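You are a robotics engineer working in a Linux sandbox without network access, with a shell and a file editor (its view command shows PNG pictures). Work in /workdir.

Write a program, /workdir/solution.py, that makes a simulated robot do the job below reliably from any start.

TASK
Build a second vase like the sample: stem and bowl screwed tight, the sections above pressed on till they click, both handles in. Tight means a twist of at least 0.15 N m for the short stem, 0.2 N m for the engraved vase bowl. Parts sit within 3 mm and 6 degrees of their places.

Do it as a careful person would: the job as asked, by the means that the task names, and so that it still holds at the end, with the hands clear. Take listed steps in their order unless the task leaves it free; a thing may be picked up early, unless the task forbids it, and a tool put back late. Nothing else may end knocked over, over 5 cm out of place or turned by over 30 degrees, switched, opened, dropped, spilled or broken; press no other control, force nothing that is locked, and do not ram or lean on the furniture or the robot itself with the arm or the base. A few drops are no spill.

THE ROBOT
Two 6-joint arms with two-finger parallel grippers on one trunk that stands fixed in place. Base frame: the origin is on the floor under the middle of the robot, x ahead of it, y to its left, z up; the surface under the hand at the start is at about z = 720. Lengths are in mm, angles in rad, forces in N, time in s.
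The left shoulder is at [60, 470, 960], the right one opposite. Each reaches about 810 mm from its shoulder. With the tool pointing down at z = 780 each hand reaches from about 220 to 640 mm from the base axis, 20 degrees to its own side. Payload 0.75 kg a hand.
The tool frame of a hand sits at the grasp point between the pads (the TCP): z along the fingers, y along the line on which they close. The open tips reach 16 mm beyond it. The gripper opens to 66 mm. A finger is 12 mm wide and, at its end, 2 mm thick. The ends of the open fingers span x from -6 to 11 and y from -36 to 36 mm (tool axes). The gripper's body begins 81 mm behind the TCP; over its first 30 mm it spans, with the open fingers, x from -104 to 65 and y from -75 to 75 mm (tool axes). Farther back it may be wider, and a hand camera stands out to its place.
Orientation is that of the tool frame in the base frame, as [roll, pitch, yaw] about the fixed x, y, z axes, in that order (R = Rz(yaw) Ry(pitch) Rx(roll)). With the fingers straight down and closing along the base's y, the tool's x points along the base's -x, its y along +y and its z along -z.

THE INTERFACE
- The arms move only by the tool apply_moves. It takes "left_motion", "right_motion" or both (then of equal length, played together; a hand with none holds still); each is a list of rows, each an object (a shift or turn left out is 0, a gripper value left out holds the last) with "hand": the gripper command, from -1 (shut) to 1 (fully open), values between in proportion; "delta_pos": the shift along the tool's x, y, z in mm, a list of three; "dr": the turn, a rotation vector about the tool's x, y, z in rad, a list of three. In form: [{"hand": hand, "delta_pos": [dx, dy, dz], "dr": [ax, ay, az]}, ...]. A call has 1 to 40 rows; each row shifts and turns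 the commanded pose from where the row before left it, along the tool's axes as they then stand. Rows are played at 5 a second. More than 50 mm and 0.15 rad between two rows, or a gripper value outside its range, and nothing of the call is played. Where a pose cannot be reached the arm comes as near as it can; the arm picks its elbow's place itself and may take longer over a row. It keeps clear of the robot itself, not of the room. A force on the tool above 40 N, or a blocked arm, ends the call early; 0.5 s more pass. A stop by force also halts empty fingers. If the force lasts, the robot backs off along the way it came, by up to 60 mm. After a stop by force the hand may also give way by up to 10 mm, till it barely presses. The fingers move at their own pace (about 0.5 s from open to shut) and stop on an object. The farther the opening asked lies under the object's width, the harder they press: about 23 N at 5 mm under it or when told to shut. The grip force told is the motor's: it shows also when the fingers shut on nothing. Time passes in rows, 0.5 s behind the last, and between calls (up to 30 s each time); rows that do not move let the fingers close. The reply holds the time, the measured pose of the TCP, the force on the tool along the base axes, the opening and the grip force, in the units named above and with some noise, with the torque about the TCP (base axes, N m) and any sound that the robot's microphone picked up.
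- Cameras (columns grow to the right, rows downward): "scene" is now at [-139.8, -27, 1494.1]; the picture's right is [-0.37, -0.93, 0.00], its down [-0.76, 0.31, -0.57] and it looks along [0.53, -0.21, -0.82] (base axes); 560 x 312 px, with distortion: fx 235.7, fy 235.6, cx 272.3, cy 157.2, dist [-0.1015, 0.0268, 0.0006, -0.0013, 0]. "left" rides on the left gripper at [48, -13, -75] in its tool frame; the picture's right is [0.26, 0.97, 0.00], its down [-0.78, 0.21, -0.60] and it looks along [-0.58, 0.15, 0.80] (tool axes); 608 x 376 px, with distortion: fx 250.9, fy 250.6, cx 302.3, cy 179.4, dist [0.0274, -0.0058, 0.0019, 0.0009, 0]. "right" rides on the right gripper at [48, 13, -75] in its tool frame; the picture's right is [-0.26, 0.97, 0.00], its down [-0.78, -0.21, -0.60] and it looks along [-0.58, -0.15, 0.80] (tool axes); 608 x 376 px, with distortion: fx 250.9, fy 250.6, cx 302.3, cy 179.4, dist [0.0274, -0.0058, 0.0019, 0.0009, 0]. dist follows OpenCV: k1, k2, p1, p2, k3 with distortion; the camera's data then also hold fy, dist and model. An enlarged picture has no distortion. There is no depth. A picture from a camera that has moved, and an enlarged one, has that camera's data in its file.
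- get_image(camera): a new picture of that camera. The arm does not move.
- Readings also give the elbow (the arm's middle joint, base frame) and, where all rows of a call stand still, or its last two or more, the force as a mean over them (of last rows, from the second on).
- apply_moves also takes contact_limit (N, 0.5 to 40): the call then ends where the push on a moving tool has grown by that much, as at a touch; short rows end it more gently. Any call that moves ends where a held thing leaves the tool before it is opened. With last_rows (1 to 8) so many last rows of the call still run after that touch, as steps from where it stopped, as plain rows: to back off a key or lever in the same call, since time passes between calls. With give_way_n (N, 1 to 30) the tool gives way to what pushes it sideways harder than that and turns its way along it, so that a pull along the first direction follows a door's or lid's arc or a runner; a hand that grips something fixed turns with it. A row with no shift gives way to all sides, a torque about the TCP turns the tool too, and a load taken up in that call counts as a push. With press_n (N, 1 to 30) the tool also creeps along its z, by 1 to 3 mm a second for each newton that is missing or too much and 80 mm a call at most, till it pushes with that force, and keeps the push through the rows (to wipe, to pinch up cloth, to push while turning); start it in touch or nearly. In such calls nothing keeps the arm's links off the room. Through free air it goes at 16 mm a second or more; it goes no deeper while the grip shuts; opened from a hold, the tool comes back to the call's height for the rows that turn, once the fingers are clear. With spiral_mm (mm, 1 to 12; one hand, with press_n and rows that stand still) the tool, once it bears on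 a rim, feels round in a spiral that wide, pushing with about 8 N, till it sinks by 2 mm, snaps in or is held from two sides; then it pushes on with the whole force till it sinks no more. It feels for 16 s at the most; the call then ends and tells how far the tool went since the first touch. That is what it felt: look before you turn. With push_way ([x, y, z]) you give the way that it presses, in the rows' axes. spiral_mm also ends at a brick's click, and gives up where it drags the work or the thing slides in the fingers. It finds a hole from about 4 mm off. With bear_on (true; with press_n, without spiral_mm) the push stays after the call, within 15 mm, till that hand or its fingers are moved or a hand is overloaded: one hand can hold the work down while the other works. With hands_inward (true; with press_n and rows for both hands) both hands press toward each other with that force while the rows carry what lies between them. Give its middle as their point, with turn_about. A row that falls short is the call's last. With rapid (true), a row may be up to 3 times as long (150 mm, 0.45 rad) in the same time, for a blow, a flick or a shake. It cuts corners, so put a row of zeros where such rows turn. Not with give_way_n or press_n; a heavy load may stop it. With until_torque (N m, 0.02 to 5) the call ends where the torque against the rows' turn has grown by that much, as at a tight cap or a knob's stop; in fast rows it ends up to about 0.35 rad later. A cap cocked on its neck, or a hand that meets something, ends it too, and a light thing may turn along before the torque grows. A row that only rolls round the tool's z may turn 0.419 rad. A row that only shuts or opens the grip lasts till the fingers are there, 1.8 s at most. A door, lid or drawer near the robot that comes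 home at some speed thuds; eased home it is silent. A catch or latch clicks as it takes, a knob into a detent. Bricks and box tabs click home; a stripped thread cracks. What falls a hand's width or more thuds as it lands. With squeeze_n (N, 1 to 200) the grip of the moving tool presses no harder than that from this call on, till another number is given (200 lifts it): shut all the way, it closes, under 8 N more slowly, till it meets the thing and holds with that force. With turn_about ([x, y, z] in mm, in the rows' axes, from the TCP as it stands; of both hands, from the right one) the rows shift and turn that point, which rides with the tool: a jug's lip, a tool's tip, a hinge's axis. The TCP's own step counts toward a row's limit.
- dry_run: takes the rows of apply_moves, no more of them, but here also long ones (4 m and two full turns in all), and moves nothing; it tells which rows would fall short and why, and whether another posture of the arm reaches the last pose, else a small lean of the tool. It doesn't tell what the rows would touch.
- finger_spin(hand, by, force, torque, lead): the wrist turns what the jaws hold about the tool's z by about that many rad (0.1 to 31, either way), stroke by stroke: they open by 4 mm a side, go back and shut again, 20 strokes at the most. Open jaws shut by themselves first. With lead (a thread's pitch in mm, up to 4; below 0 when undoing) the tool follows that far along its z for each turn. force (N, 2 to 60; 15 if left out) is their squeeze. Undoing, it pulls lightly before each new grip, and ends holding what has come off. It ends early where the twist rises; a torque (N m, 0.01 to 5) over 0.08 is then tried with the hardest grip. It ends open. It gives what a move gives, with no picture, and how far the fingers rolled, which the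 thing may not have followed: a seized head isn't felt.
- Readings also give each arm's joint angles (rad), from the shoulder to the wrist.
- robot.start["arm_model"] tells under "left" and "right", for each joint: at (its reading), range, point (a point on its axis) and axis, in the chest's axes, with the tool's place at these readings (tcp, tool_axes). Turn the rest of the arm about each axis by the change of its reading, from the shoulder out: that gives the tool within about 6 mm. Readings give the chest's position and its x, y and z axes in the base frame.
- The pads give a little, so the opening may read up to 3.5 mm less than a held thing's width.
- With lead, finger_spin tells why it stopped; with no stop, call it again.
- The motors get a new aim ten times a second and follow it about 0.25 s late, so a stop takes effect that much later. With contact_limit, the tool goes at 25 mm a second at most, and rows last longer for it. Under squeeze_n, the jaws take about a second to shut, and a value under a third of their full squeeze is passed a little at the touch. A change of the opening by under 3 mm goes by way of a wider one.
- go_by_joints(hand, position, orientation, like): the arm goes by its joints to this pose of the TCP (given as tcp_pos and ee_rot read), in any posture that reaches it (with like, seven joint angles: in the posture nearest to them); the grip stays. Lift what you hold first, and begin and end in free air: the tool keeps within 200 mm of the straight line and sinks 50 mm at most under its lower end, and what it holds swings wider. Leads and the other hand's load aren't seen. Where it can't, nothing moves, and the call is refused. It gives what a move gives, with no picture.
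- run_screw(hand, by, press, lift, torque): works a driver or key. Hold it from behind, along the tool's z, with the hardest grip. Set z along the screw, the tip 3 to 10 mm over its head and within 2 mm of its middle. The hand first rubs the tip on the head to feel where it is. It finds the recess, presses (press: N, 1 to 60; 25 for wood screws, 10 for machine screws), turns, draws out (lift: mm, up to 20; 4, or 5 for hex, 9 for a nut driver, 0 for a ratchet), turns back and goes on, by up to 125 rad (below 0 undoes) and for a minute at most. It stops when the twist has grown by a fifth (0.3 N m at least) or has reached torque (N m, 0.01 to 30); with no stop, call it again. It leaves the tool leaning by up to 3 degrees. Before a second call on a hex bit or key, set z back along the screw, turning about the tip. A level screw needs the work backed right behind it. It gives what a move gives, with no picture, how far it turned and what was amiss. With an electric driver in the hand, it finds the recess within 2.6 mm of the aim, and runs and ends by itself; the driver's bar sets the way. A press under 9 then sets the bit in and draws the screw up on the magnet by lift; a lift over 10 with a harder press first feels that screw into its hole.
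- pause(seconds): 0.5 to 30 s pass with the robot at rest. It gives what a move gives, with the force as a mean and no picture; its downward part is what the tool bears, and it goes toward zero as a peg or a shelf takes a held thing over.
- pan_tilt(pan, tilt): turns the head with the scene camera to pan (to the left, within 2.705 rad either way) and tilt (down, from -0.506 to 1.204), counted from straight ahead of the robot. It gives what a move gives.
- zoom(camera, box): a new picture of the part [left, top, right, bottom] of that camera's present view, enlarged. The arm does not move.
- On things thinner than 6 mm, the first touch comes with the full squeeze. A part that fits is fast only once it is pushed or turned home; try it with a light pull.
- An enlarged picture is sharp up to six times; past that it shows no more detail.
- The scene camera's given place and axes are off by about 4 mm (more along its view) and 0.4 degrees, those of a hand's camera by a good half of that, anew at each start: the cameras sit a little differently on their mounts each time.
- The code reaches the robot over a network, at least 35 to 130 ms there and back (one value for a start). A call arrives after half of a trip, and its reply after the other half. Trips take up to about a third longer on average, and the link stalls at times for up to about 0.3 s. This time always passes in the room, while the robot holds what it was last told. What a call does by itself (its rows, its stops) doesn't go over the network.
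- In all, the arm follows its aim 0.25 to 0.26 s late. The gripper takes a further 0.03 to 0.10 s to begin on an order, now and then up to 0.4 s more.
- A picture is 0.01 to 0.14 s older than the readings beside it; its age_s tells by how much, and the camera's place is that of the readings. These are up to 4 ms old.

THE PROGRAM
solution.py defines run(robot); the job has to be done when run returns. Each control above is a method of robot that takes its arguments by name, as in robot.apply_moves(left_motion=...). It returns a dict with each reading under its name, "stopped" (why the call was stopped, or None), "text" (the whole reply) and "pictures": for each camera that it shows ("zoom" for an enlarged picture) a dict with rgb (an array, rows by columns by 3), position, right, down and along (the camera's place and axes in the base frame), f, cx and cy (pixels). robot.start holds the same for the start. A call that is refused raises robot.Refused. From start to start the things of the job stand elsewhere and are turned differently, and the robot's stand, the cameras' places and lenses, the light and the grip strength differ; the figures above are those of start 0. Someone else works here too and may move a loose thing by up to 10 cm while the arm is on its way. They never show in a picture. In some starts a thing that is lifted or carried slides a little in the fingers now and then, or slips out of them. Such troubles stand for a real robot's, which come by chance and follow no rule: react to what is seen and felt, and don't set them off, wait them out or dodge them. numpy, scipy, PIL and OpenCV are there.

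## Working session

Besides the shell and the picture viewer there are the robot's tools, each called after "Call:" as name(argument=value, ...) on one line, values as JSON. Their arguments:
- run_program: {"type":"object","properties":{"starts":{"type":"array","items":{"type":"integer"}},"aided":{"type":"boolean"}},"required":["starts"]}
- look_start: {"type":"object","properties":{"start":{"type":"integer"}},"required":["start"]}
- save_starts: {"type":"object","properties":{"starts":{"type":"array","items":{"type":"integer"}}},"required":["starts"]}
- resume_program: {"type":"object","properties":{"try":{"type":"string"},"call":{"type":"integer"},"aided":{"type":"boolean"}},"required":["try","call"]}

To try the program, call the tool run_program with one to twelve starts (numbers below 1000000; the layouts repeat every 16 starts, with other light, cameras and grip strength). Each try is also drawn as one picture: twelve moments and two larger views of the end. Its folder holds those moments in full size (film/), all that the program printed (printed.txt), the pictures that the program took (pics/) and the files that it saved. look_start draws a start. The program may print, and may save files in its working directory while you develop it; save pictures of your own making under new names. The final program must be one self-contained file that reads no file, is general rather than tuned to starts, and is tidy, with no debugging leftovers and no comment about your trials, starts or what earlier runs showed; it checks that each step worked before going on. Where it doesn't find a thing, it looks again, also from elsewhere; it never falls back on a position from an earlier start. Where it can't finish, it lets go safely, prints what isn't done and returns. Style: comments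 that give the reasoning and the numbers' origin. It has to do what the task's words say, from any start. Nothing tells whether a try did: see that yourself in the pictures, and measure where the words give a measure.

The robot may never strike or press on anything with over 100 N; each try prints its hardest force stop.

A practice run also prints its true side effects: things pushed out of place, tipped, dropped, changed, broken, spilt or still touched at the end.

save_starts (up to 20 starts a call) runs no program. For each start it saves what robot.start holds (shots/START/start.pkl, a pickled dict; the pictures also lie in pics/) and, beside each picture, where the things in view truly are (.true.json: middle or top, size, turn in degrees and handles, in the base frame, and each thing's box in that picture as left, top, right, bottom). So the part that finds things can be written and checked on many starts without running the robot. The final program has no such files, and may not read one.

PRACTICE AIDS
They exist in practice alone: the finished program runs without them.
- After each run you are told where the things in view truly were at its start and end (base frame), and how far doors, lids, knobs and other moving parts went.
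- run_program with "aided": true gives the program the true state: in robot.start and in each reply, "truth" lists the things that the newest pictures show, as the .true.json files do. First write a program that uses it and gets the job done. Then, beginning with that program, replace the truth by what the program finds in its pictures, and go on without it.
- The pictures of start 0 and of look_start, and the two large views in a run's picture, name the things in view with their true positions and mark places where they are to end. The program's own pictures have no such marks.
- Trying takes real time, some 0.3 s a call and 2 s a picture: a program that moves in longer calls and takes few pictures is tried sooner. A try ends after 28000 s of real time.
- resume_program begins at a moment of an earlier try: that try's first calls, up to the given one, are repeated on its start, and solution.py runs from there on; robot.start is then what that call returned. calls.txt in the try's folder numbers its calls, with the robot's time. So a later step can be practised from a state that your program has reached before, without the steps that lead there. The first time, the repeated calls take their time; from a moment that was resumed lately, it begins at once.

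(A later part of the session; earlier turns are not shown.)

```bash
cd /workdir; wc -l src/*.py; cat src/a_geom.py src/b_shapes.py src/c_parts.py
```

```text
    96 src/a_geom.py
   209 src/b_shapes.py
    97 src/c_parts.py
   382 src/d_vision.py
   515 src/e_arm.py
   301 src/f_cell.py
   259 src/g_plan.py
   500 src/h_job.py
  2359 total
import collections
import contextlib
import itertools
import math

import cv2
import numpy as np
from scipy.interpolate import CubicSpline
from scipy.linalg import block_diag
from scipy.spatial import ConvexHull
from scipy.spatial.transform import Rotation

TABLE = 720.0
UP = np.array([0.0, 0.0, 1.0])
DOWN = np.diag([-1.0, 1.0, -1.0])       # tool axes with the fingers straight down


# ---------------------------------------------------------------- geometry

def vec(*values):
    return np.array(values, float)


def norm(v):
    return float(np.linalg.norm(v))


def unit(v):
    return v / np.maximum(np.linalg.norm(v, axis=-1, keepdims=True), 1e-9)


def rot(v):
    return cv2.Rodrigues(np.array(v, float))[0]


def rotvec(R):
    return Rotation.from_matrix(R).as_rotvec()


def wrap(angle, period=2 * math.pi):
    return (angle + period / 2) % period - period / 2


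def frame(p=(0, 0, 0), R=np.eye(3)):
    T = np.eye(4)
    T[:3, :3], T[:3, 3] = R, p
    return T


def inverse(T):
    return frame(-T[:3, :3].T @ T[:3, 3], T[:3, :3].T)


def apply(T, P):
    return np.asarray(P, float) @ T[:3, :3].T + T[:3, 3]


def shifted(T, by):
    return frame(by) @ T


def placed(balls, T):
    """Balls (centre, radius) at one pose, or at each of a stack of them."""
    centres = balls[:, :3] @ np.swapaxes(T[..., :3, :3], -1, -2) + T[..., None, :3, 3]
    return np.concatenate([centres, np.broadcast_to(balls[:, 3:], centres.shape[:-1] + (1,))], -1)


def twist(x, centre):
    """The motion that shifts `centre` by x[:3] and turns about it by x[3:]."""
    R = rot(x[3:])
    return frame(centre + x[:3] - R @ centre, R)


def difference(A, B):
    """Shift and turn (base axes) that take pose B to pose A."""
    return np.concatenate([A[..., :3, 3] - B[..., :3, 3], rotvec(A[..., :3, :3] @ np.swapaxes(B[..., :3, :3], -1, -2))], -1)


def swing(a, b):
    """The shortest turn from direction a to direction b, as a rotation vector."""
    axis = np.cross(unit(a), unit(b))
    return unit(axis) * math.atan2(norm(axis), unit(a) @ unit(b))


def upright(T, about):
    """The pose T, turned about a point so that its z is vertical."""
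    return twist(np.r_[0, 0, 0, swing(T[:3, 2], UP)], about) @ T


def heading(v):
    return np.arctan2(v[..., 1], v[..., 0])


def facing(P, towards, lean=0.0, turn=0.0):
    """A tool pose whose fingers lean from straight down toward a heading; its camera is behind them."""
    return frame(P, rot(UP * towards) @ rot([0, -lean, 0]) @ DOWN @ rot([0, 0, turn]))


# ---------------------------------------------------------------- shapes
# A solid gives its contour as seen from a point (points, tangents, outward
# normals, and whether each lies on the outline or on an inner crease), tells
# which points lie inside it, and has corners that span it.

def merged(pieces):
    return tuple(np.concatenate(column) for column in zip(*pieces))


class Lathe:
    """A turned solid. The profile (radius, height) runs out along the bottom, up and in again."""
    CELL = 0.2

    def __init__(self, profile, faint=None):
        self.profile = np.array(profile, float)
        self.faint = faint      # above this height the profile is only a rough bound
        self.run = np.roll(self.profile, -1, axis=0) - self.profile
        self.normal = unit(self.run[:, ::-1] * [1, -1])
        self.sharp = np.sum(self.normal * np.roll(self.normal, 1, axis=0), axis=1) < 0.8
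        low, high = self.profile[:, 1].min(), self.profile[:, 1].max()
        radius = self.profile[:, 0].max()
        self.centre, self.bound = vec(0, 0, (low + high) / 2), math.hypot(radius, (high - low) / 2)
        self.low = low
        self.corners = np.array([(r * math.cos(a), r * math.sin(a), z) for r, z in self.profile for a in np.arange(32) * math.pi / 16])
        self.mask = np.zeros((int((high - low) / self.CELL) + 1, int(radius / self.CELL) + 1), np.uint8)
        cv2.fillPoly(self.mask, [np.int32(((self.profile - [0, low]) / self.CELL - 0.5) * 16)], 1, shift=4)

    def inside(self, P):
        row = np.floor((P[..., 2] - self.low) / self.CELL).astype(int)
        col = (np.hypot(P[..., 0], P[..., 1]) / self.CELL).astype(int)
        ok = (row >= 0) & (row < self.mask.shape[0]) & (col < self.mask.shape[1])
        return ok & (self.mask[np.where(ok, row, 0), np.where(ok, col, 0)] > 0)

    def contour(self, eye, spacing):
        (r, z), (nr, nz) = self.profile.T, self.normal.T
        far, towards = max(math.hypot(eye[0], eye[1]), 1e-6), heading(eye)
        offset = nz * (eye[2] - z) - nr * r
        # Each profile corner is a circle: it shows where just one of its two
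        # faces is turned to the eye, or where both are and it is a sharp crease.
        counts = np.maximum((2 * math.pi * r / spacing).astype(int), 1)
        i = np.repeat(np.arange(len(r)), counts)
        phi = 2 * math.pi * ((np.arange(len(i)) - np.repeat(np.cumsum(counts) - counts, counts) + 0.5) / counts[i])
        front, front_before = (nr[j] * far * np.cos(phi) + offset[j] > 0 for j in (i, i - 1))
        keep = ((front != front_before) | (front & self.sharp[i])) & (r[i] > 1)
        i, phi, outline = i[keep], phi[keep] + towards, (front != front_before)[keep]
        out = np.c_[np.cos(phi), np.sin(phi), np.zeros(len(phi))]
        mean = unit(self.normal[i] + self.normal[i - 1])
        circles = (out * r[i, None] + UP * z[i, None], np.cross(UP, out), out * mean[:, :1] + UP * mean[:, 1:], outline)
        # Each profile segment is a cone with two straight outline edges.
        length = np.linalg.norm(self.run, axis=1)
        s = np.arange(spacing / 2, length.sum(), spacing)
        i = np.searchsorted(np.cumsum(length), s)
        at = self.profile[i] + self.run[i] * (1 - (np.cumsum(length)[i] - s) / length[i])[:, None]
        keep = (np.abs(offset[i]) < np.abs(nr[i]) * far) & (at[:, 0] > 1)
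        i, at = np.tile(i[keep], 2), np.tile(at[keep], (2, 1))
        phi = towards + np.arccos(-offset[i] / (nr[i] * far)) * np.repeat([1, -1], len(i) // 2)
        out = np.c_[np.cos(phi), np.sin(phi), np.zeros(len(phi))]
        lines = (out * at[:, :1] + UP * at[:, 1:], unit(out * self.run[i, :1] + UP * self.run[i, 1:]),
                 out * nr[i, None] + UP * nz[i, None], np.ones(len(i), bool))
        points = merged([circles, lines])
        return points if self.faint is None else tuple(a[points[0][:, 2] < self.faint] for a in points)


class Hull:
    """The convex solid round some corners."""

    def __init__(self, corners, drawn=True, above=-1e3):
        self.corners, self.above = np.array(corners, float), above      # only edges above that z are drawn
        hull = ConvexHull(self.corners)
        self.planes = np.unique(hull.equations.round(5), axis=0)
        self.edges = [(*self.corners[np.delete(hull.simplices[a], k)], hull.equations[a, :3], hull.equations[b, :3])
                      for a in range(len(hull.simplices)) for k, b in enumerate(hull.neighbors[a])
                      if drawn and a < b and hull.equations[a, :3] @ hull.equations[b, :3] < 0.99]
        self.centre = (self.corners.min(0) + self.corners.max(0)) / 2
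        self.bound = np.linalg.norm(self.corners - self.centre, axis=1).max()

    def inside(self, P):
        return (P @ self.planes[:, :3].T + self.planes[:, 3] < 0).all(-1)

    def contour(self, eye, spacing):
        pieces = [(np.zeros((0, 3)),) * 3 + (np.zeros(0, bool),)]
        for a, b, n, m in self.edges:
            facing = int(n @ (eye - a) > 0) + int(m @ (eye - a) > 0)
            if facing:
                count = max(int(norm(b - a) / spacing), 1)
                ones = np.ones((count, 1))
                pieces.append((a + (b - a) * ((np.arange(count) + 0.5) / count)[:, None], ones * unit(b - a),
                               ones * unit(n + m), np.full(count, facing == 1)))
        points = merged(pieces)
        return tuple(a[points[0][:, 2] > self.above] for a in points)


def box(x, y, z, drawn=True):
    return Hull([(a, b, c) for a in x for b in y for c in z], drawn)


class Tube:
    """A round bar bent through some points of the x-z plane."""

    def __init__(self, points, radius, step=1.0):
        points = np.reshape(points, (-1, 2))
        run = np.r_[0, np.cumsum(np.linalg.norm(np.diff(points, axis=0), axis=1))]
        path = CubicSpline(run, points, bc_type='natural')(np.arange(0, run[-1], step))
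        self.path, self.radius, self.step = np.insert(path, 1, 0, axis=1), radius, step
        self.along = unit(np.gradient(self.path, axis=0))
        self.corners = np.vstack([self.path + [0, side * radius, 0] for side in (1, -1)])
        self.centre = (self.path.min(0) + self.path.max(0)) / 2
        self.bound = np.linalg.norm(self.path - self.centre, axis=1).max() + radius

    def inside(self, P):
        result = np.abs(P[..., 1]) < self.radius
        result[result] = np.linalg.norm(P[result][:, None] - self.path[2:-2], axis=-1).min(1, initial=99) < self.radius
        return result

    def contour(self, eye, spacing):
        every = max(int(round(spacing / self.step)), 1)
        path, along = self.path[1:-1:every], self.along[1:-1:every]
        side = np.cross(along, unit(eye - path))
        keep = np.linalg.norm(side, axis=1) > 0.4
        path, along, side = path[keep], along[keep], unit(side[keep])
        return merged([(path + sign * self.radius * side, along, sign * side, np.ones(len(path), bool))
                       for sign in (1, -1)])


class Wire:
    """A closed level line through points that lie close together: an outer rim, or a crease on a top face."""

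    def __init__(self, points, along, rim):
        self.corners, self.along, self.rim = points, unit(along), rim
        self.step = norm(points[1] - points[0])
        self.centre, self.bound = points.mean(0), 0.0

    def contour(self, eye, spacing):
        every = max(int(round(spacing / self.step)), 1)
        along = self.along[::every]
        out = unit(np.cross(along, UP)) if self.rim else np.broadcast_to(UP, along.shape)
        return self.corners[::every], along, out, np.full(len(along), self.rim)


def square(x, half, z):
    corners = vec(x, 0, z) + half * vec((1, 1, 0), (-1, 1, 0), (-1, -1, 0), (1, -1, 0), (1, 1, 0))
    points = np.concatenate([np.linspace(a, b, 25)[2:-2] for a, b in zip(corners, corners[1:])])
    return Wire(points, np.repeat(np.diff(corners, axis=0), 21, axis=0), False)


class Shape:
    """Solids of one colour. Its frame has z up from the middle of its bottom face.

    pillars: upright cylinders (x, y, radius, top) that cover it, for keeping clear.
    seat: the height of the face on which the next section comes to rest.
    fold: how many turns about its axis look alike (0: all).
    """

    def __init__(self, colour, solids, pillars=(), seat=0.0, fold=1):
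        self.colour, self.solids, self.seat, self.fold = colour, solids, seat, fold
        self.pillars = np.reshape(np.array(pillars, float), (-1, 4))
        self.radius = (np.hypot(*self.pillars[:, :2].T) + self.pillars[:, 2]).max(initial=0)
        self.height = self.pillars[:, 3].max(initial=0)
        self.middle = np.mean([solid.centre for solid in solids], axis=0)
        self.bound = max(norm(solid.centre - self.middle) + solid.bound for solid in solids)
        counts = (self.pillars[:, 3] / self.pillars[:, 2] / 2).astype(int) + 1      # of balls (centre, radius) to a pillar
        self.balls = np.array([(x, y, top * (k + 0.5) / count, math.hypot(radius, top / count / 2))
                               for (x, y, radius, top), count in zip(self.pillars, counts) for k in range(count)])


class Body:
    """A shape at a pose. Bodies with the same mover are fitted as one rigid piece; undrawn ones only hide others."""

    def __init__(self, shape, pose, mover=None, drawn=True):
        self.shape, self.pose, self.mover, self.drawn = shape, pose, mover, drawn


class Thing:
    """Shapes that move as one: a list of (shape, its pose in the thing's frame), and the thing's pose."""

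    def __init__(self, pieces, pose):
        self.pieces, self.pose = list(pieces), pose

    @property
    def shape(self):
        return self.pieces[0][0]

    @property
    def place(self):
        return self.pose[:3, 3]

    @property
    def middle(self):
        return apply(self.pose @ self.pieces[0][1], [0, 0, self.shape.height / 2])

    @property
    def fallen(self):
        return self.pose[2, 2] < 0.9

    def stand(self, level):
        """Notes that it has been let go of, and stands upright at that level."""
        self.pose = frame([*self.place[:2], level], upright(self.pose, self.place)[:3, :3])

    def bodies(self, mover=None, drawn=True):
        return [Body(shape, self.pose @ place, mover, drawn) for shape, place in self.pieces]

    def posts(self):
        """Upright cylinders (x, y, radius, z of the top) that cover it."""
        if self.fallen:
            return [(x, y, radius, z + radius) for x, y, z, radius in placed(self.shape.balls, self.pose)]
        return [(*apply(body.pose, [x, y, 0])[:2], radius, body.pose[2, 3] + top)
                for body in self.bodies() for x, y, radius, top in body.shape.pillars]


# ---------------------------------------------------------------- the kit
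# Profiles (radius, height in mm) were fitted to enlarged pictures of each part, to about 0.15 mm.
# The seat heights add up to the sample's 288 mm.

def turned(colour, seat, *profile, more=(), pillars=(), fold=0, faint=None):
    profile = np.reshape(profile, (-1, 2))
    return Shape(colour, [Lathe(profile, faint), *more], [(0, 0, *profile.max(0)), *pillars], seat, fold)


def fluted_rim():
    angle = np.linspace(0, 2 * math.pi, 240, endpoint=False)
    radius = 26.6 + 2.2 * np.cos(8 * angle)
    points = np.c_[radius * np.cos(angle), radius * np.sin(angle), np.full(240, 44.4)]
    return Wire(points, np.roll(points, -1, axis=0) - np.roll(points, 1, axis=0), True)


LUG = vec(31, 0, 28)        # the mouth of a handle's socket on the shoulder
LUGS = [solid for x in (LUG[0], -LUG[0]) for solid in (box((x - 7, x + 7), (-6.6, 6.6), (12, 28)), square(x, 3.45, 28))]

SHAPES = {
    'foot': turned('brass', 22.0, 0, 0, 32.9, 0, 33.1, 4, 26.7, 8.4, 20.3, 13, 16.6, 16.2, 14.3, 18.6, 13, 22.05,
                   3.67, 22.05, 3.67, 42.3, 3.1, 43.1, 0, 43.1),
    'bead': turned('black', 10.0, 4.44, 0, 15.3, 0, 17.7, 1.55, 18.5, 5, 17.7, 8.45, 15.3, 10, 4.44, 10),
    'stem': turned('brass', 30.0, 4.9, 0, 11.9, 0, 11.9, 3, 9.4, 6, 10.15, 7.35, 13.55, 11.15, 14.3, 14.9, 13.5, 18.9,
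                   10.15, 22.6, 9.4, 24, 11.9, 26.9, 11.9, 29.95, 4.74, 29.95, 4.74, 38.6, 3.9, 39.9, 0, 39.9, 0, 12, 4, 12),
    'bowl': turned('brass', 50.0, 5.3, 0, 12.95, 0, 12.85, 6.1, 14.1, 9.85, 17.3, 15.4, 21.4, 21.3, 25.1, 28.7, 27.85, 37.1,
                   28.9, 42.3, 28.9, 50.1, 26.45, 50.1, 26.45, 55, 25.3, 56.1, 24.6, 56.1, 24.45, 50.7, 25, 45, 22.5, 29,
                   14.3, 20, 13, 14, 0, 14, 0, 10, 5, 10),
    'band': turned('copper', 16.0, 27.25, 0, 29.25, 0, 29.95, 1.6, 29.8, 3.8, 29.8, 12.3, 29.95, 14.2, 29.3, 16.05,
                   25.55, 16.05, 25.55, 21, 24.35, 22.05, 23.7, 22.05, 23.7, 15.1, 27.25, 12),
    'shoulder': turned('brass', 43.0, 26.5, 0, 29.15, 0, 29.15, 9, 28.6, 13.35, 25.45, 22.1, 20.7, 30.2, 15.75, 37.4, 14.05, 41.6,
                       13.6, 43.2, 10.55, 43.2, 10.55, 49, 9.6, 50.2, 8.75, 50.2, 8.7, 42.4, 12.8, 35.8, 23, 22, 26.5, 8,
                       more=LUGS, pillars=[(x, 0, 9.6, 28) for x in (LUG[0], -LUG[0])], fold=2),
    'collar': turned('copper', 14.0, 11.3, 0, 13.9, 0, 15.6, 2.1, 15.95, 3.5, 16, 10.3, 15.35, 11.7, 13.05, 14.05,
                     9.5, 14.05, 9.5, 20, 8.55, 21.05, 7.7, 21.05, 7.7, 13.2, 11.3, 11.9),
    'neck': turned('black', 36.0, 10.3, 0, 12.9, 0, 12.35, 11.7, 11.45, 18, 10.9, 25.9, 10.9, 35.9, 8.2, 35.9, 8.2, 41.5,
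                   7.1, 42.85, 6.35, 42.85, 6.35, 34.8, 7.7, 31.6, 10.3, 7),
    'knop': turned('brass', 22.0, 8.95, 0, 11.35, 0, 13.95, 3.35, 15.6, 8.9, 15.75, 12.2, 14.95, 16.1, 13.45, 19.5, 10.55, 22,
                   7.1, 22, 7.1, 27.6, 6.15, 28.9, 5.3, 28.9, 5.3, 21, 11, 16, 8.95, 7),
    'mouth': turned('brass', 45.0, 7.4, 0, 10.25, 0, 10.25, 11.1, 11.35, 19.1, 13.3, 26.9, 15.7, 32.55, 19.5, 38.5, 23, 44,
                    22, 44, 14.5, 33, 8.5, 18.2, 7.3, 7.1, more=[fluted_rim()], pillars=[(0, 0, 28.8, 45)], fold=8, faint=34),
}
ORDER = list(SHAPES)
SEATS = dict(zip(ORDER, np.cumsum([0] + [shape.seat for shape in SHAPES.values()])))    # each section's bottom on the vase

# A handle's frame is at the bottom of its square peg, with x toward its bow.
PEG = 12.0
HANDLE = Shape('brass', [Tube([0, 18.8, 2, 26, 9.1, 33.5, 16.5, 41.3, 18.4, 50.9, 18.8, 63.1, 12.5, 72.9, 5.2, 77.8, -3.4, 75.9,
                               -6.1, 69.2, -3.7, 63.9, 1.4, 62.1], 3.95),
                         box((-5.05, 5.05), (-5.05, 5.05), (PEG, 18.7)), box((-3, 3), (-3, 3), (0, PEG))],
               [(-2, 0, 9, 82), (7, 0, 9, 82), (15, 0, 9, 78)])
SOCKETS = [frame(R=rot(UP * turn)) @ frame(LUG - UP * PEG) for turn in (0, math.pi)]     # in the shoulder's frame
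BLOCK = Shape('wood', [box((-50, 50), (-25, 25), (0, 24))], [(x, y, 18, 24) for x in (-37, -12, 12, 37) for y in (-12, 12)],
              fold=2)
# Of the sample's sign only the sloping label is modelled.
SIGN = Shape('white', [Hull([(x, y, z + dz) for x, z in ((-15, 4), (12, 24)) for y in (-35, 35) for dz in (0, 0.3)])],
             [(0, y, 23, 27) for y in (-24, 0, 24)])
# The robot's own base plate, as far as it hides and overhangs the table (from dry runs and pictures).
PLATE_EDGE, PLATE_TOP = 186.0, 835.0
PLATE = Shape('grey', [box((-200, PLATE_EDGE), (-600, 600), (600, PLATE_TOP), drawn=False)])

# What is to be found on the table, as lists of pieces.
KIT = {'sample': [(SHAPES[name], frame(UP * SEATS[name])) for name in ORDER]
       + [(HANDLE, frame(UP * SEATS['shoulder']) @ socket) for socket in SOCKETS],
       'block': [(BLOCK, np.eye(4))] + [(HANDLE, frame([x, 0, 24 - PEG], rot(-UP * math.pi / 2))) for x in (-28, 28)],
       'sign': [(SIGN, np.eye(4))],
       **{name: [(shape, np.eye(4))] for name, shape in SHAPES.items()}}
PARTS = {**SHAPES, 'handle': HANDLE, 'block': BLOCK}


def resting(shape, tilt, roll):
    """The pose of a shape that is rolled about its axis, tilted (degrees) and laid on the origin."""
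    R = rot([math.radians(tilt), 0, 0]) @ rot(UP * math.radians(roll))
    bottom = min((solid.corners @ R[2]).min() for solid in shape.solids)
    return frame([*(-R[:2, 2] * shape.height / 2), -bottom], R)


# How a part can come to lie after a fall: the tilts that put its centre of mass over a broad face of its hull.
RESTS = {PARTS[name]: [resting(PARTS[name], tilt, roll) for tilt in tilts for roll in (rolls if tilt % 180 else [0])]
         for name, tilts, rolls in (('stem', (0, 81, 99), [0]), ('bowl', (0, 67, 136, 180), [0]), ('band', (0, 90, 180), [0]),
                                    ('shoulder', (0, 119), [0, -25, 25]), ('collar', (0, 90, 125, 180), [0]),
                                    ('neck', (0, 93), [0]), ('knop', (0, 75, 100, 128), [0]),
                                    ('mouth', (0, 68, 180), [0, 22.5]), ('handle', (90,), [0, 180]))}


def fingers(gap):
    """Both fingers in the tool frame, as fitted to pictures: a wedge at the tip, and a rough bound behind it."""
    tip = [(x, y, 16) for x in (-1.2, 8.7) for y in (-0.1, 1.5)]
    middle = [(x, y, -30) for x in (-18.2, 17.7) for y in (4.65, 22.2)]
    root = [(x, y, z) for x, z in ((-22, -62), (30, -55), (28, -40)) for y in (6, 28)]
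    solids = []
    for side in (1, -1):
        place = lambda corners: (np.array(corners) + [0, gap / 2, 0]) * [1, side, 1]
        solids += [Hull(place(tip + middle), above=-22), Hull(place(middle + root), drawn=False)]
    return Shape('black', solids)
```

```bash
cd /workdir; cat src/d_vision.py
```

```text
# ---------------------------------------------------------------- pictures

def likeness(rgb, colour, grey):
    """How much white-balanced colours look like a material, from 0 to 1. `grey` is the table's brightness."""
    r, g, b = rgb[..., 0], rgb[..., 1], rgb[..., 2]
    light = (r + g + b) / 3
    yellow, red = (g - b) / (light + 12), (r - g) / (light + 12)
    if colour == 'brass':
        return np.clip((yellow - 0.06) / 0.14, 0, 1) * np.clip((0.42 - red) / 0.2, 0, 1)
    if colour == 'copper':
        return np.clip((red - 0.15) / 0.2, 0, 1)
    if colour == 'wood':
        return np.clip((red - 0.06) / 0.1, 0, 1) * np.clip((0.6 - red) / 0.15, 0, 1)
    level = (light / grey - 1.05) / 0.2 if colour == 'white' else (0.62 - light / grey) / 0.3
    return np.clip(level, 0, 1) * np.clip((0.25 - np.maximum(yellow, red)) / 0.12, 0, 1)


class View:
    """A picture and its camera. The pose has x to the right, y down and z along the view."""

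    def __init__(self, picture, pose=None, table=(128, 128, 128)):
        axes = np.transpose([picture['right'], picture['down'], picture['along']])
        self.pose = frame(picture['position'], Rotation.from_matrix(axes).as_matrix()) if pose is None else pose
        self.focal = vec(picture['f'], picture.get('fy', picture['f']))
        self.middle = vec(picture['cx'], picture['cy'])
        self.dist = picture.get('dist')
        self.grey = float(np.mean(table))       # the grey table, as this camera shows it, sets the white balance
        self.rgb = np.float32(picture['rgb']) * np.float32(self.grey / np.array(table))
        self.size = vec(*self.rgb.shape[1::-1])
        self.fingers = []                       # of the camera's own hand, as bodies in the camera's frame
        self.cache = {}

    @property
    def screens(self):
        """The parts of the robot that hide things in this picture."""
        return [Body(PLATE, np.eye(4))] + [Body(body.shape, self.pose @ body.pose) for body in self.fingers]

    @property
    def eye(self):
        return self.pose[:3, 3]

    def depth(self, P):
        return (np.asarray(P) - self.eye) @ self.pose[:3, 2]

    def project(self, P):
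        local = (np.asarray(P) - self.eye) @ self.pose[:3, :3]
        xy = local[..., :2] / np.maximum(local[..., 2:], 1.0)
        if self.dist is not None:
            k1, k2, p1, p2, k3 = self.dist
            x, y = xy[..., 0], xy[..., 1]
            r2 = np.minimum(x * x + y * y, 2.5)
            gain = 1 + r2 * (k1 + r2 * (k2 + r2 * k3))
            xy = np.stack([x * gain + 2 * p1 * x * y + p2 * (r2 + 2 * x * x),
                           y * gain + p1 * (r2 + 2 * y * y) + 2 * p2 * x * y], -1)
        return xy * self.focal + self.middle

    def ground(self, uv, z):
        """The point at height z that a pixel shows."""
        xy = (uv - self.middle) / self.focal
        if self.dist is not None:
            xy = cv2.undistortPoints(xy.reshape(1, 1, 2), np.eye(3), np.array(self.dist, float)).ravel()
        ray = self.pose[:3, :3] @ vec(*xy, 1)
        return self.eye + ray * (z - self.eye[2]) / min(ray[2], -0.05)

    def shows(self, P, border=0.0):
        uv = self.project(P)
        return (self.depth(P) > 15) & (uv > border).all(-1) & (uv < self.size - 1 - border).all(-1)

    def scale(self, P):
        """Pixels per millimetre at P."""
        return self.focal[0] / max(float(self.depth(P)), 20.0)

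    def blurred(self, sigma):
        sigma = round(1.25 ** round(math.log(sigma, 1.25)), 2)
        if sigma not in self.cache:
            self.cache[sigma] = cv2.GaussianBlur(self.rgb, (0, 0), sigma)
        return self.cache[sigma]

    def like(self, colour, shrink=1):
        if (colour, shrink) not in self.cache:
            small = cv2.resize(self.rgb, None, fx=1 / shrink, fy=1 / shrink, interpolation=cv2.INTER_AREA)
            self.cache[colour, shrink] = cv2.GaussianBlur(likeness(small, colour, self.grey), (0, 0), 0.8)
        return self.cache[colour, shrink]


def sample(image, uv):
    uv = np.float32(uv)
    return cv2.remap(image, uv[..., 0], uv[..., 1], cv2.INTER_LINEAR, borderMode=cv2.BORDER_REPLICATE)


def spread(shift, turn):
    """The covariance of independent shifts (mm) and turns (rad)."""
    return np.diag(np.maximum(np.r_[np.broadcast_to(shift, 3), np.broadcast_to(turn, 3)], 1e-5) ** 2.0)


class Mover:
    """Six unknowns of a fit: a shift of `centre` and a turn about it, with their spreads beforehand."""

    def __init__(self, centre, shift, turn):
        self.centre, self.cov = np.array(centre, float), spread(shift, turn)
        self.weight, self.x, self.motion = np.linalg.inv(self.cov), np.zeros(6), np.eye(4)

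    def advance(self, step):
        self.x = np.r_[self.x[:3] + step[:3], rotvec(rot(step[3:]) @ rot(self.x[3:]))]
        self.motion = twist(self.x, self.centre)


def moved(pose, mover):
    return pose if mover is None else mover.motion @ pose


def hidden(P, eye, bodies):
    """Which of the points P some body hides from the eye."""
    result = np.zeros(len(P), bool)
    if len(P) == 0 or len(bodies) == 0:
        return result
    poses = np.array([moved(body.pose, body.mover) for body in bodies])
    centres = np.einsum('nij,nj->ni', poses[:, :3, :3], [body.shape.middle for body in bodies]) + poses[:, :3, 3] - eye
    rays = unit(P - eye)
    reach = np.array([body.shape.bound for body in bodies])
    crossed = (np.sum(centres ** 2, axis=1) - (rays @ centres.T) ** 2 < reach ** 2).any(0)
    for k in np.flatnonzero(crossed):
        back = inverse(poses[k])
        start, end = apply(back, P), apply(back, eye)
        ray, length = unit(end - start), np.linalg.norm(end - start, axis=1)
        for solid in bodies[k].shape.solids:
            along = np.sum((solid.centre - start) * ray, axis=1)
            half = solid.bound ** 2 - np.sum((solid.centre - start) ** 2, axis=1) + along ** 2
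            near, far = np.maximum(along - np.sqrt(np.abs(half)), 0.3), np.minimum(along + np.sqrt(np.abs(half)), length)
            i = np.flatnonzero((half > 0) & (far > near) & ~result)
            if len(i):
                t = near[i, None] + (far - near)[i, None] * np.linspace(0, 1, 40) ** 1.3
                result[i] = solid.inside(start[i, None] + ray[i, None] * t[..., None]).any(1)
    return result


class Outline:
    """The visible contour points of a body in a view, with their normals in the picture."""

    def __init__(self, view, body, scene, pixels=6.0, screened=True):
        pose, scene = moved(body.pose, body.mover), scene + view.screens * screened
        self.scale = view.scale(pose[:3, 3])
        self.spacing = max(pixels / self.scale, 1.0)
        eye = apply(inverse(pose), view.eye)
        P, along, out, rim = merged([s.contour(eye, self.spacing) for s in body.shape.solids])
        P, along, out = apply(pose, P), along @ pose[:3, :3].T, out @ pose[:3, :3].T
        keep = view.shows(P, 3) & (np.linalg.norm(np.cross(along, unit(view.eye - P)), axis=1) > 0.2)
        keep[keep] = ~hidden(P[keep] + 0.45 * out[keep], view.eye, scene)
        self.P, along, out, self.rim = P[keep], along[keep], out[keep], rim[keep]
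        self.uv = view.project(self.P)
        self.tangent = unit(view.project(self.P + 0.1 * along) - self.uv)
        normal = self.tangent[:, ::-1] * [1, -1]
        flip = np.sum(normal * (view.project(self.P + 0.1 * out) - self.uv), axis=1) < 0
        self.normal = np.where(flip[:, None], -normal, normal)
        # Where the outline runs across something of the same colour, the colour tells nothing.
        free = np.flatnonzero(self.rim)
        beyond = self.P[free] + out[free] + 150 * unit(self.P[free] + out[free] - view.eye)
        self.rim[free] = ~hidden(beyond, view.eye, [b for b in scene if b.shape.colour == body.shape.colour])
        self.colour = body.shape.colour

    def edges(self, view, reach):
        """For each point the offsets (pixels along the normal) and weights of the best edges within reach."""
        step = max(reach / 14, 0.5)
        wide = max(step, 0.8)
        lag = int(round(wide / step))
        offsets = np.arange(-17 - lag, 18 + lag) * step
        line = self.uv[:, None] + self.normal[:, None] * offsets[:, None]
        rgb = np.mean([sample(view.blurred(0.7 * wide), line + self.tangent[:, None] * t) for t in (-2, 0, 2)], axis=0)
        change = rgb[:, 2 * lag:] - rgb[:, :-2 * lag]
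        light = change.mean(-1)
        strength = np.sqrt(light ** 2 + 2 * np.sum((change - light[..., None]) ** 2, -1))
        offsets, rgb = offsets[lag:-lag], rgb[:, lag:-lag]
        a, b, c = strength[:, 2:-4], strength[:, 3:-3], strength[:, 4:-2]
        place = offsets[3:-3] + step * np.clip(0.5 * (a - c) / np.minimum(a - 2 * b + c, -1e-6), -0.5, 0.5)
        contrast = (b / (rgb[:, 3:-3].mean(-1) + 25)) ** 2
        weight = np.where((b >= a) & (b > c), contrast / (contrast + 0.08 ** 2), 0)
        like = likeness(rgb, self.colour, view.grey)
        inner, outer = like[:, :-6], like[:, 6:]
        weight *= np.where(self.rim[:, None], 0.15 + 0.25 * inner + 0.6 * np.clip(inner - outer, 0, 1), 0.4)
        best = np.argsort(-weight, axis=1)[:, :5]
        return np.take_along_axis(place, best, 1), np.take_along_axis(weight, best, 1)

    def slopes(self, view, mover):
        """How far each point moves along its normal, in pixels, per unknown of the mover."""
        gradient = np.stack([np.sum((view.project(self.P + d) - self.uv) * self.normal, 1) for d in 0.1 * np.eye(3)], 1) / 0.1
        return np.c_[gradient, np.cross(self.P - mover.centre - mover.x[:3], gradient)]


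def fit(views, bodies, reaches):
    """Moves the movers of bodies and cameras till the bodies' contours lie on the pictures' edges.

    views: (view, mover or None). reaches: how far (mm) edges are sought in each round.
    Returns for each body its number of contour points, and how many of them found an edge.
    """
    movers = list(dict.fromkeys(m for m in [b.mover for b in bodies] + [m for _, m in views] if m is not None))
    slot = {m: slice(6 * i, 6 * i + 6) for i, m in enumerate(movers)}
    prior = block_diag(*[m.weight for m in movers])
    poses, counts = [view.pose for view, _ in views], np.zeros((len(bodies), 2))
    for reach in reaches:
        terms = []
        for view, camera in views:
            for k, body in enumerate(bodies):
                outline = Outline(view, body, bodies) if body.drawn else None
                if outline is None or len(outline.P) == 0:
                    continue
                pixels = max(reach * outline.scale, 2.5)
                J = np.zeros((len(outline.P), len(prior)))
                for mover, sign in ((body.mover, 1), (camera, -1)):
                    if mover is not None:
                        J[:, slot[mover]] += sign * outline.slopes(view, mover)
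                ones = np.ones(len(J))
                # The shapes are good to about 0.12 mm; points closer than 3 mm err together.
                terms.append((J, *outline.edges(view, pixels), ones * pixels,
                              ones * math.hypot(0.35, 0.12 * outline.scale), ones * min(outline.spacing / 3, 1), ones * k))
        if not terms:
            return 0 * counts
        J, place, weight, pixels, noise, share, owner = merged(terms)
        before, step = np.concatenate([m.x for m in movers]), np.zeros(len(prior))
        for narrowing in (0.6, 0.45, 0.35, 0.25, 0.2, 0.15, 0.15):
            sigma = np.maximum(pixels * narrowing, 1.3 * noise)
            pull = weight * np.exp(-0.5 * ((place - (J @ step)[:, None]) / sigma[:, None]) ** 2)
            total = pull.sum(1)
            trust = share * total / (total + 0.1) / np.maximum(0.5 * sigma, noise) ** 2
            aim = (pull * place).sum(1) / np.maximum(total, 1e-9)
            normal = J.T @ (J * trust[:, None]) + prior
            step = np.linalg.solve(normal, J.T @ (trust * aim) - prior @ before)
        cov = np.linalg.inv(normal)
        for m in movers:
            m.advance(step[slot[m]])
            m.cov = cov[slot[m], slot[m]]
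        for (view, camera), pose in zip(views, poses):
            view.pose = moved(pose, camera)
        found = (weight * (np.abs(place - (J @ step)[:, None]) < 2 * noise[:, None] + 0.3)).max(1) > 0.12
        counts = np.c_[np.bincount(owner.astype(int), minlength=len(bodies)), np.bincount(owner.astype(int), found, len(bodies))]
    return counts


def share(counts):
    """The part of some bodies' contour points that found an edge; 0 if hardly any are in view."""
    points, found = np.reshape(counts, (-1, 2)).sum(0)
    return found / max(points, 25)


def best_shift(view, bodies, scene, reach):
    """The shift in the picture, up to `reach` pixels, that best puts the bodies' colours inside their outlines.

    Returns the shift and a score, which is near 1 where the colour ends all along the outline.
    """
    shrink = int(max(reach / 20, view.scale(bodies[0].pose[:3, 3]) / 1.5)) + 1
    steps = np.arange(-int(reach / shrink), int(reach / shrink) + 1)
    shifts = np.stack(np.meshgrid(steps, steps), -1).reshape(-1, 2)
    score, count = np.zeros(len(shifts)), 0
    for body in bodies:
        outline = Outline(view, body, scene, 3 * shrink)
        uv, normal = (outline.uv[outline.rim] + 0.5) / shrink - 0.5, outline.normal[outline.rim]
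        if len(uv):
            inner, outer = (sample(view.like(outline.colour, shrink), shifts[:, None] + uv + side * normal) for side in (-1.6, 1.6))
            score += np.sum(np.maximum(inner - outer, -0.2) + 0.15 * inner, axis=1)
            count += len(uv)
    score = score / max(count, 12) - 0.05 * np.sum(shifts ** 2, axis=1) * (shrink / max(reach, 1)) ** 2
    return shifts[score.argmax()] * shrink, score.max()


def drift(view, bodies, scene, P, reach):
    """How far (mm, up to `reach`, across the view) some bodies near P show from where they are thought to be."""
    shift, score = best_shift(view, bodies, scene, reach * view.scale(P))
    return view.pose[:3, :2] @ shift / view.scale(P) * (score > 0.2)


def track(view, bodies, P, reach):
    """Fits some bodies, as one piece that is up to `reach` mm off the point P, to a view. Returns the match and their motion."""
    mover = Mover(P, reach / 2, 0.08)
    mover.advance(np.r_[drift(view, bodies, bodies, P, reach), 0, 0, 0])
    counts = fit([(view, None)], [Body(body.shape, body.pose, mover) for body in bodies], (max(reach / 3, 4), 3, 2, 1.4, 1))
    return share(counts), mover.motion


# ---------------------------------------------------------------- finding things on the table

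def slide_onto(view, thing, others, reach):
    """Slides a thing over the table, by up to `reach` mm, to where the view shows its colours. Returns the score."""
    bodies, P = thing.bodies(), thing.middle
    shift, score = best_shift(view, bodies, bodies + others, reach * view.scale(P))
    thing.pose = shifted(thing.pose, view.ground(view.project(P) + shift, P[2]) - P)
    return score


def exposure(view, thing, others):
    """The length of a thing's contour that a view shows, and what part that is of the length with nothing in the way."""
    bodies = thing.bodies()
    P = np.concatenate([Outline(view, body, bodies, max(4 * view.scale(thing.middle), 1), False).P for body in bodies])
    count = np.sum(~hidden(P, view.eye, others + view.screens))
    return 4 * count, count / max(len(P), 1)


def best_view(views, thing, others):
    return max(views, key=lambda view: view.scale(thing.middle) * exposure(view, thing, others)[0] ** 3)


def pin_down(view, thing, others):
    """Fits a thing that stands on the table to a view. Returns how well it matches there, from 0 to about 1."""
    tilt = 0.1 if thing.fallen else 0.004
    mover = Mover(thing.middle, (4, 4, 1), (tilt, tilt, 0.15))
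    counts = fit([(view, None)], thing.bodies(mover) + others, (4, 2.5, 1.5, 1))
    thing.pose = mover.motion @ thing.pose
    bodies = thing.bodies()
    return share(counts) * best_shift(view, bodies, bodies + others, 0)[1] * min(exposure(view, thing, others)[1] / 0.7, 1)


def enough(thing):
    """Right parts match by 0.5 to 0.9 and wrong ones by less; in a stack fewer edges show."""
    return 0.48 if len(thing.pieces) == 1 else 0.3


def spots(view, colour):
    """The pixels round which a view shows most of a colour."""
    mass = cv2.GaussianBlur(view.like(colour, 2), (0, 0), 3)
    peaks = (mass == cv2.dilate(mass, np.ones((13, 13)))) & (mass > 0.25)
    return cv2.connectedComponentsWithStats(np.uint8(peaks))[3][1:] * 2 + 0.5


def turns(fold, radius):
    """Turns about the vertical that move a point at that radius by 16 mm at most: a fit finds the rest."""
    count = int(2 * math.pi / fold * radius / 16) + 1 if fold else 1
    return [rot(UP * 2 * math.pi / max(fold, 1) * k / count) for k in range(count)]


def overlap(thing, others):
    """Whether a thing would stand in one of some others."""
    first, second = np.array(thing.posts()), np.reshape([post for other in others for post in other.posts()], (-1, 4))
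    apart = np.linalg.norm(first[:, None, :2] - second[:, :2], axis=-1)
    return (apart < 0.7 * (first[:, None, 2] + second[:, 2])).any()


def candidates(views, pieces, known, allowed, tumbled):
    """Poses in which the views may show a thing, as (match, thing), each fitted in the view that shows it best."""
    others = [body for thing in known for body in thing.bodies(drawn=False)]
    trunk = [piece for piece in pieces if piece[0] is not HANDLE] or pieces
    handles = pieces[len(trunk):]
    # One piece's colour leads the search: copper if there is any, since little else has it.
    shape, place = next((piece for piece in trunk if piece[0].colour == 'copper'), trunk[0])
    rests = RESTS[shape] if tumbled and len(pieces) == 1 and shape in RESTS else [np.eye(4)]
    starts = [frame(R=R) @ rest for rest in rests
              for R in (turns(shape.fold, shape.radius) if abs(rest[2, 2]) > 0.99 else turns(1, 45))]
    level = TABLE + np.mean([apply(rest @ place, UP * shape.height / 2)[2] for rest in rests])
    seen = [(view, view.ground(uv, level), norm(uv / view.size - 0.5)) for view in views for uv in spots(view, shape.colour)]
    rough, tried, chosen = [], [], []
    for view, P, _ in sorted(seen, key=lambda spot: spot[2]):
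        if allowed(P) and all(norm(P - Q) > 0.5 * shape.radius for Q in tried) \
                and not hidden(P[None] + UP * shape.height / 2, view.eye, others + view.screens)[0]:
            tried.append(P)
            for start in starts:
                thing = Thing(trunk, shifted(start, [*P[:2], TABLE]))
                rough.append((slide_onto(view, thing, others, max(shape.radius, shape.height / 2) + 8), thing))
    for score, thing in sorted(rough, key=lambda pair: -pair[0]):
        if score > 0.25 and len(chosen) < 4 * len(rests) and not overlap(thing, known) and all(
                norm(thing.place - other.place) > 8 or norm(thing.pose[:3, 2] - other.pose[:3, 2]) > 0.4 for other in chosen):
            chosen.append(Thing(pieces, thing.pose))
    for thing in chosen:
        view = best_view(views, thing, others)
        if handles:     # they settle the turn that the rest leaves open
            options = [Thing(handles, thing.pose @ frame(R=R)) for R in (turns(1, 4) if shape.fold else turns(1, 70))]
            thing.pose = max(options, key=lambda o: best_shift(view, o.bodies(), others, 6 * view.scale(o.middle))[1]).pose
        yield pin_down(view, thing, others), thing


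def search(views, wanted, known, allowed, tumbled):
    """Finds the wanted things (name: pieces) in the views, beside the known ones. The best matches are given out first.

    allowed: tells the places to search. tumbled: whether parts may have fallen over.
    """
    found = {}
    # The big things come first, so that their brass is not taken for loose parts.
    for names in [[name] for name in wanted if len(wanted[name]) > 1] + [[name for name in wanted if len(wanted[name]) == 1]]:
        matches = [(*match, name) for name in names
                   for match in candidates(views, wanted[name], known + list(found.values()), allowed, tumbled)]
        for match, thing, name in sorted(matches, key=lambda entry: -entry[0]):
            if match > enough(thing) and name not in found and not overlap(thing, known + list(found.values())):
                found[name] = thing
    return found
```

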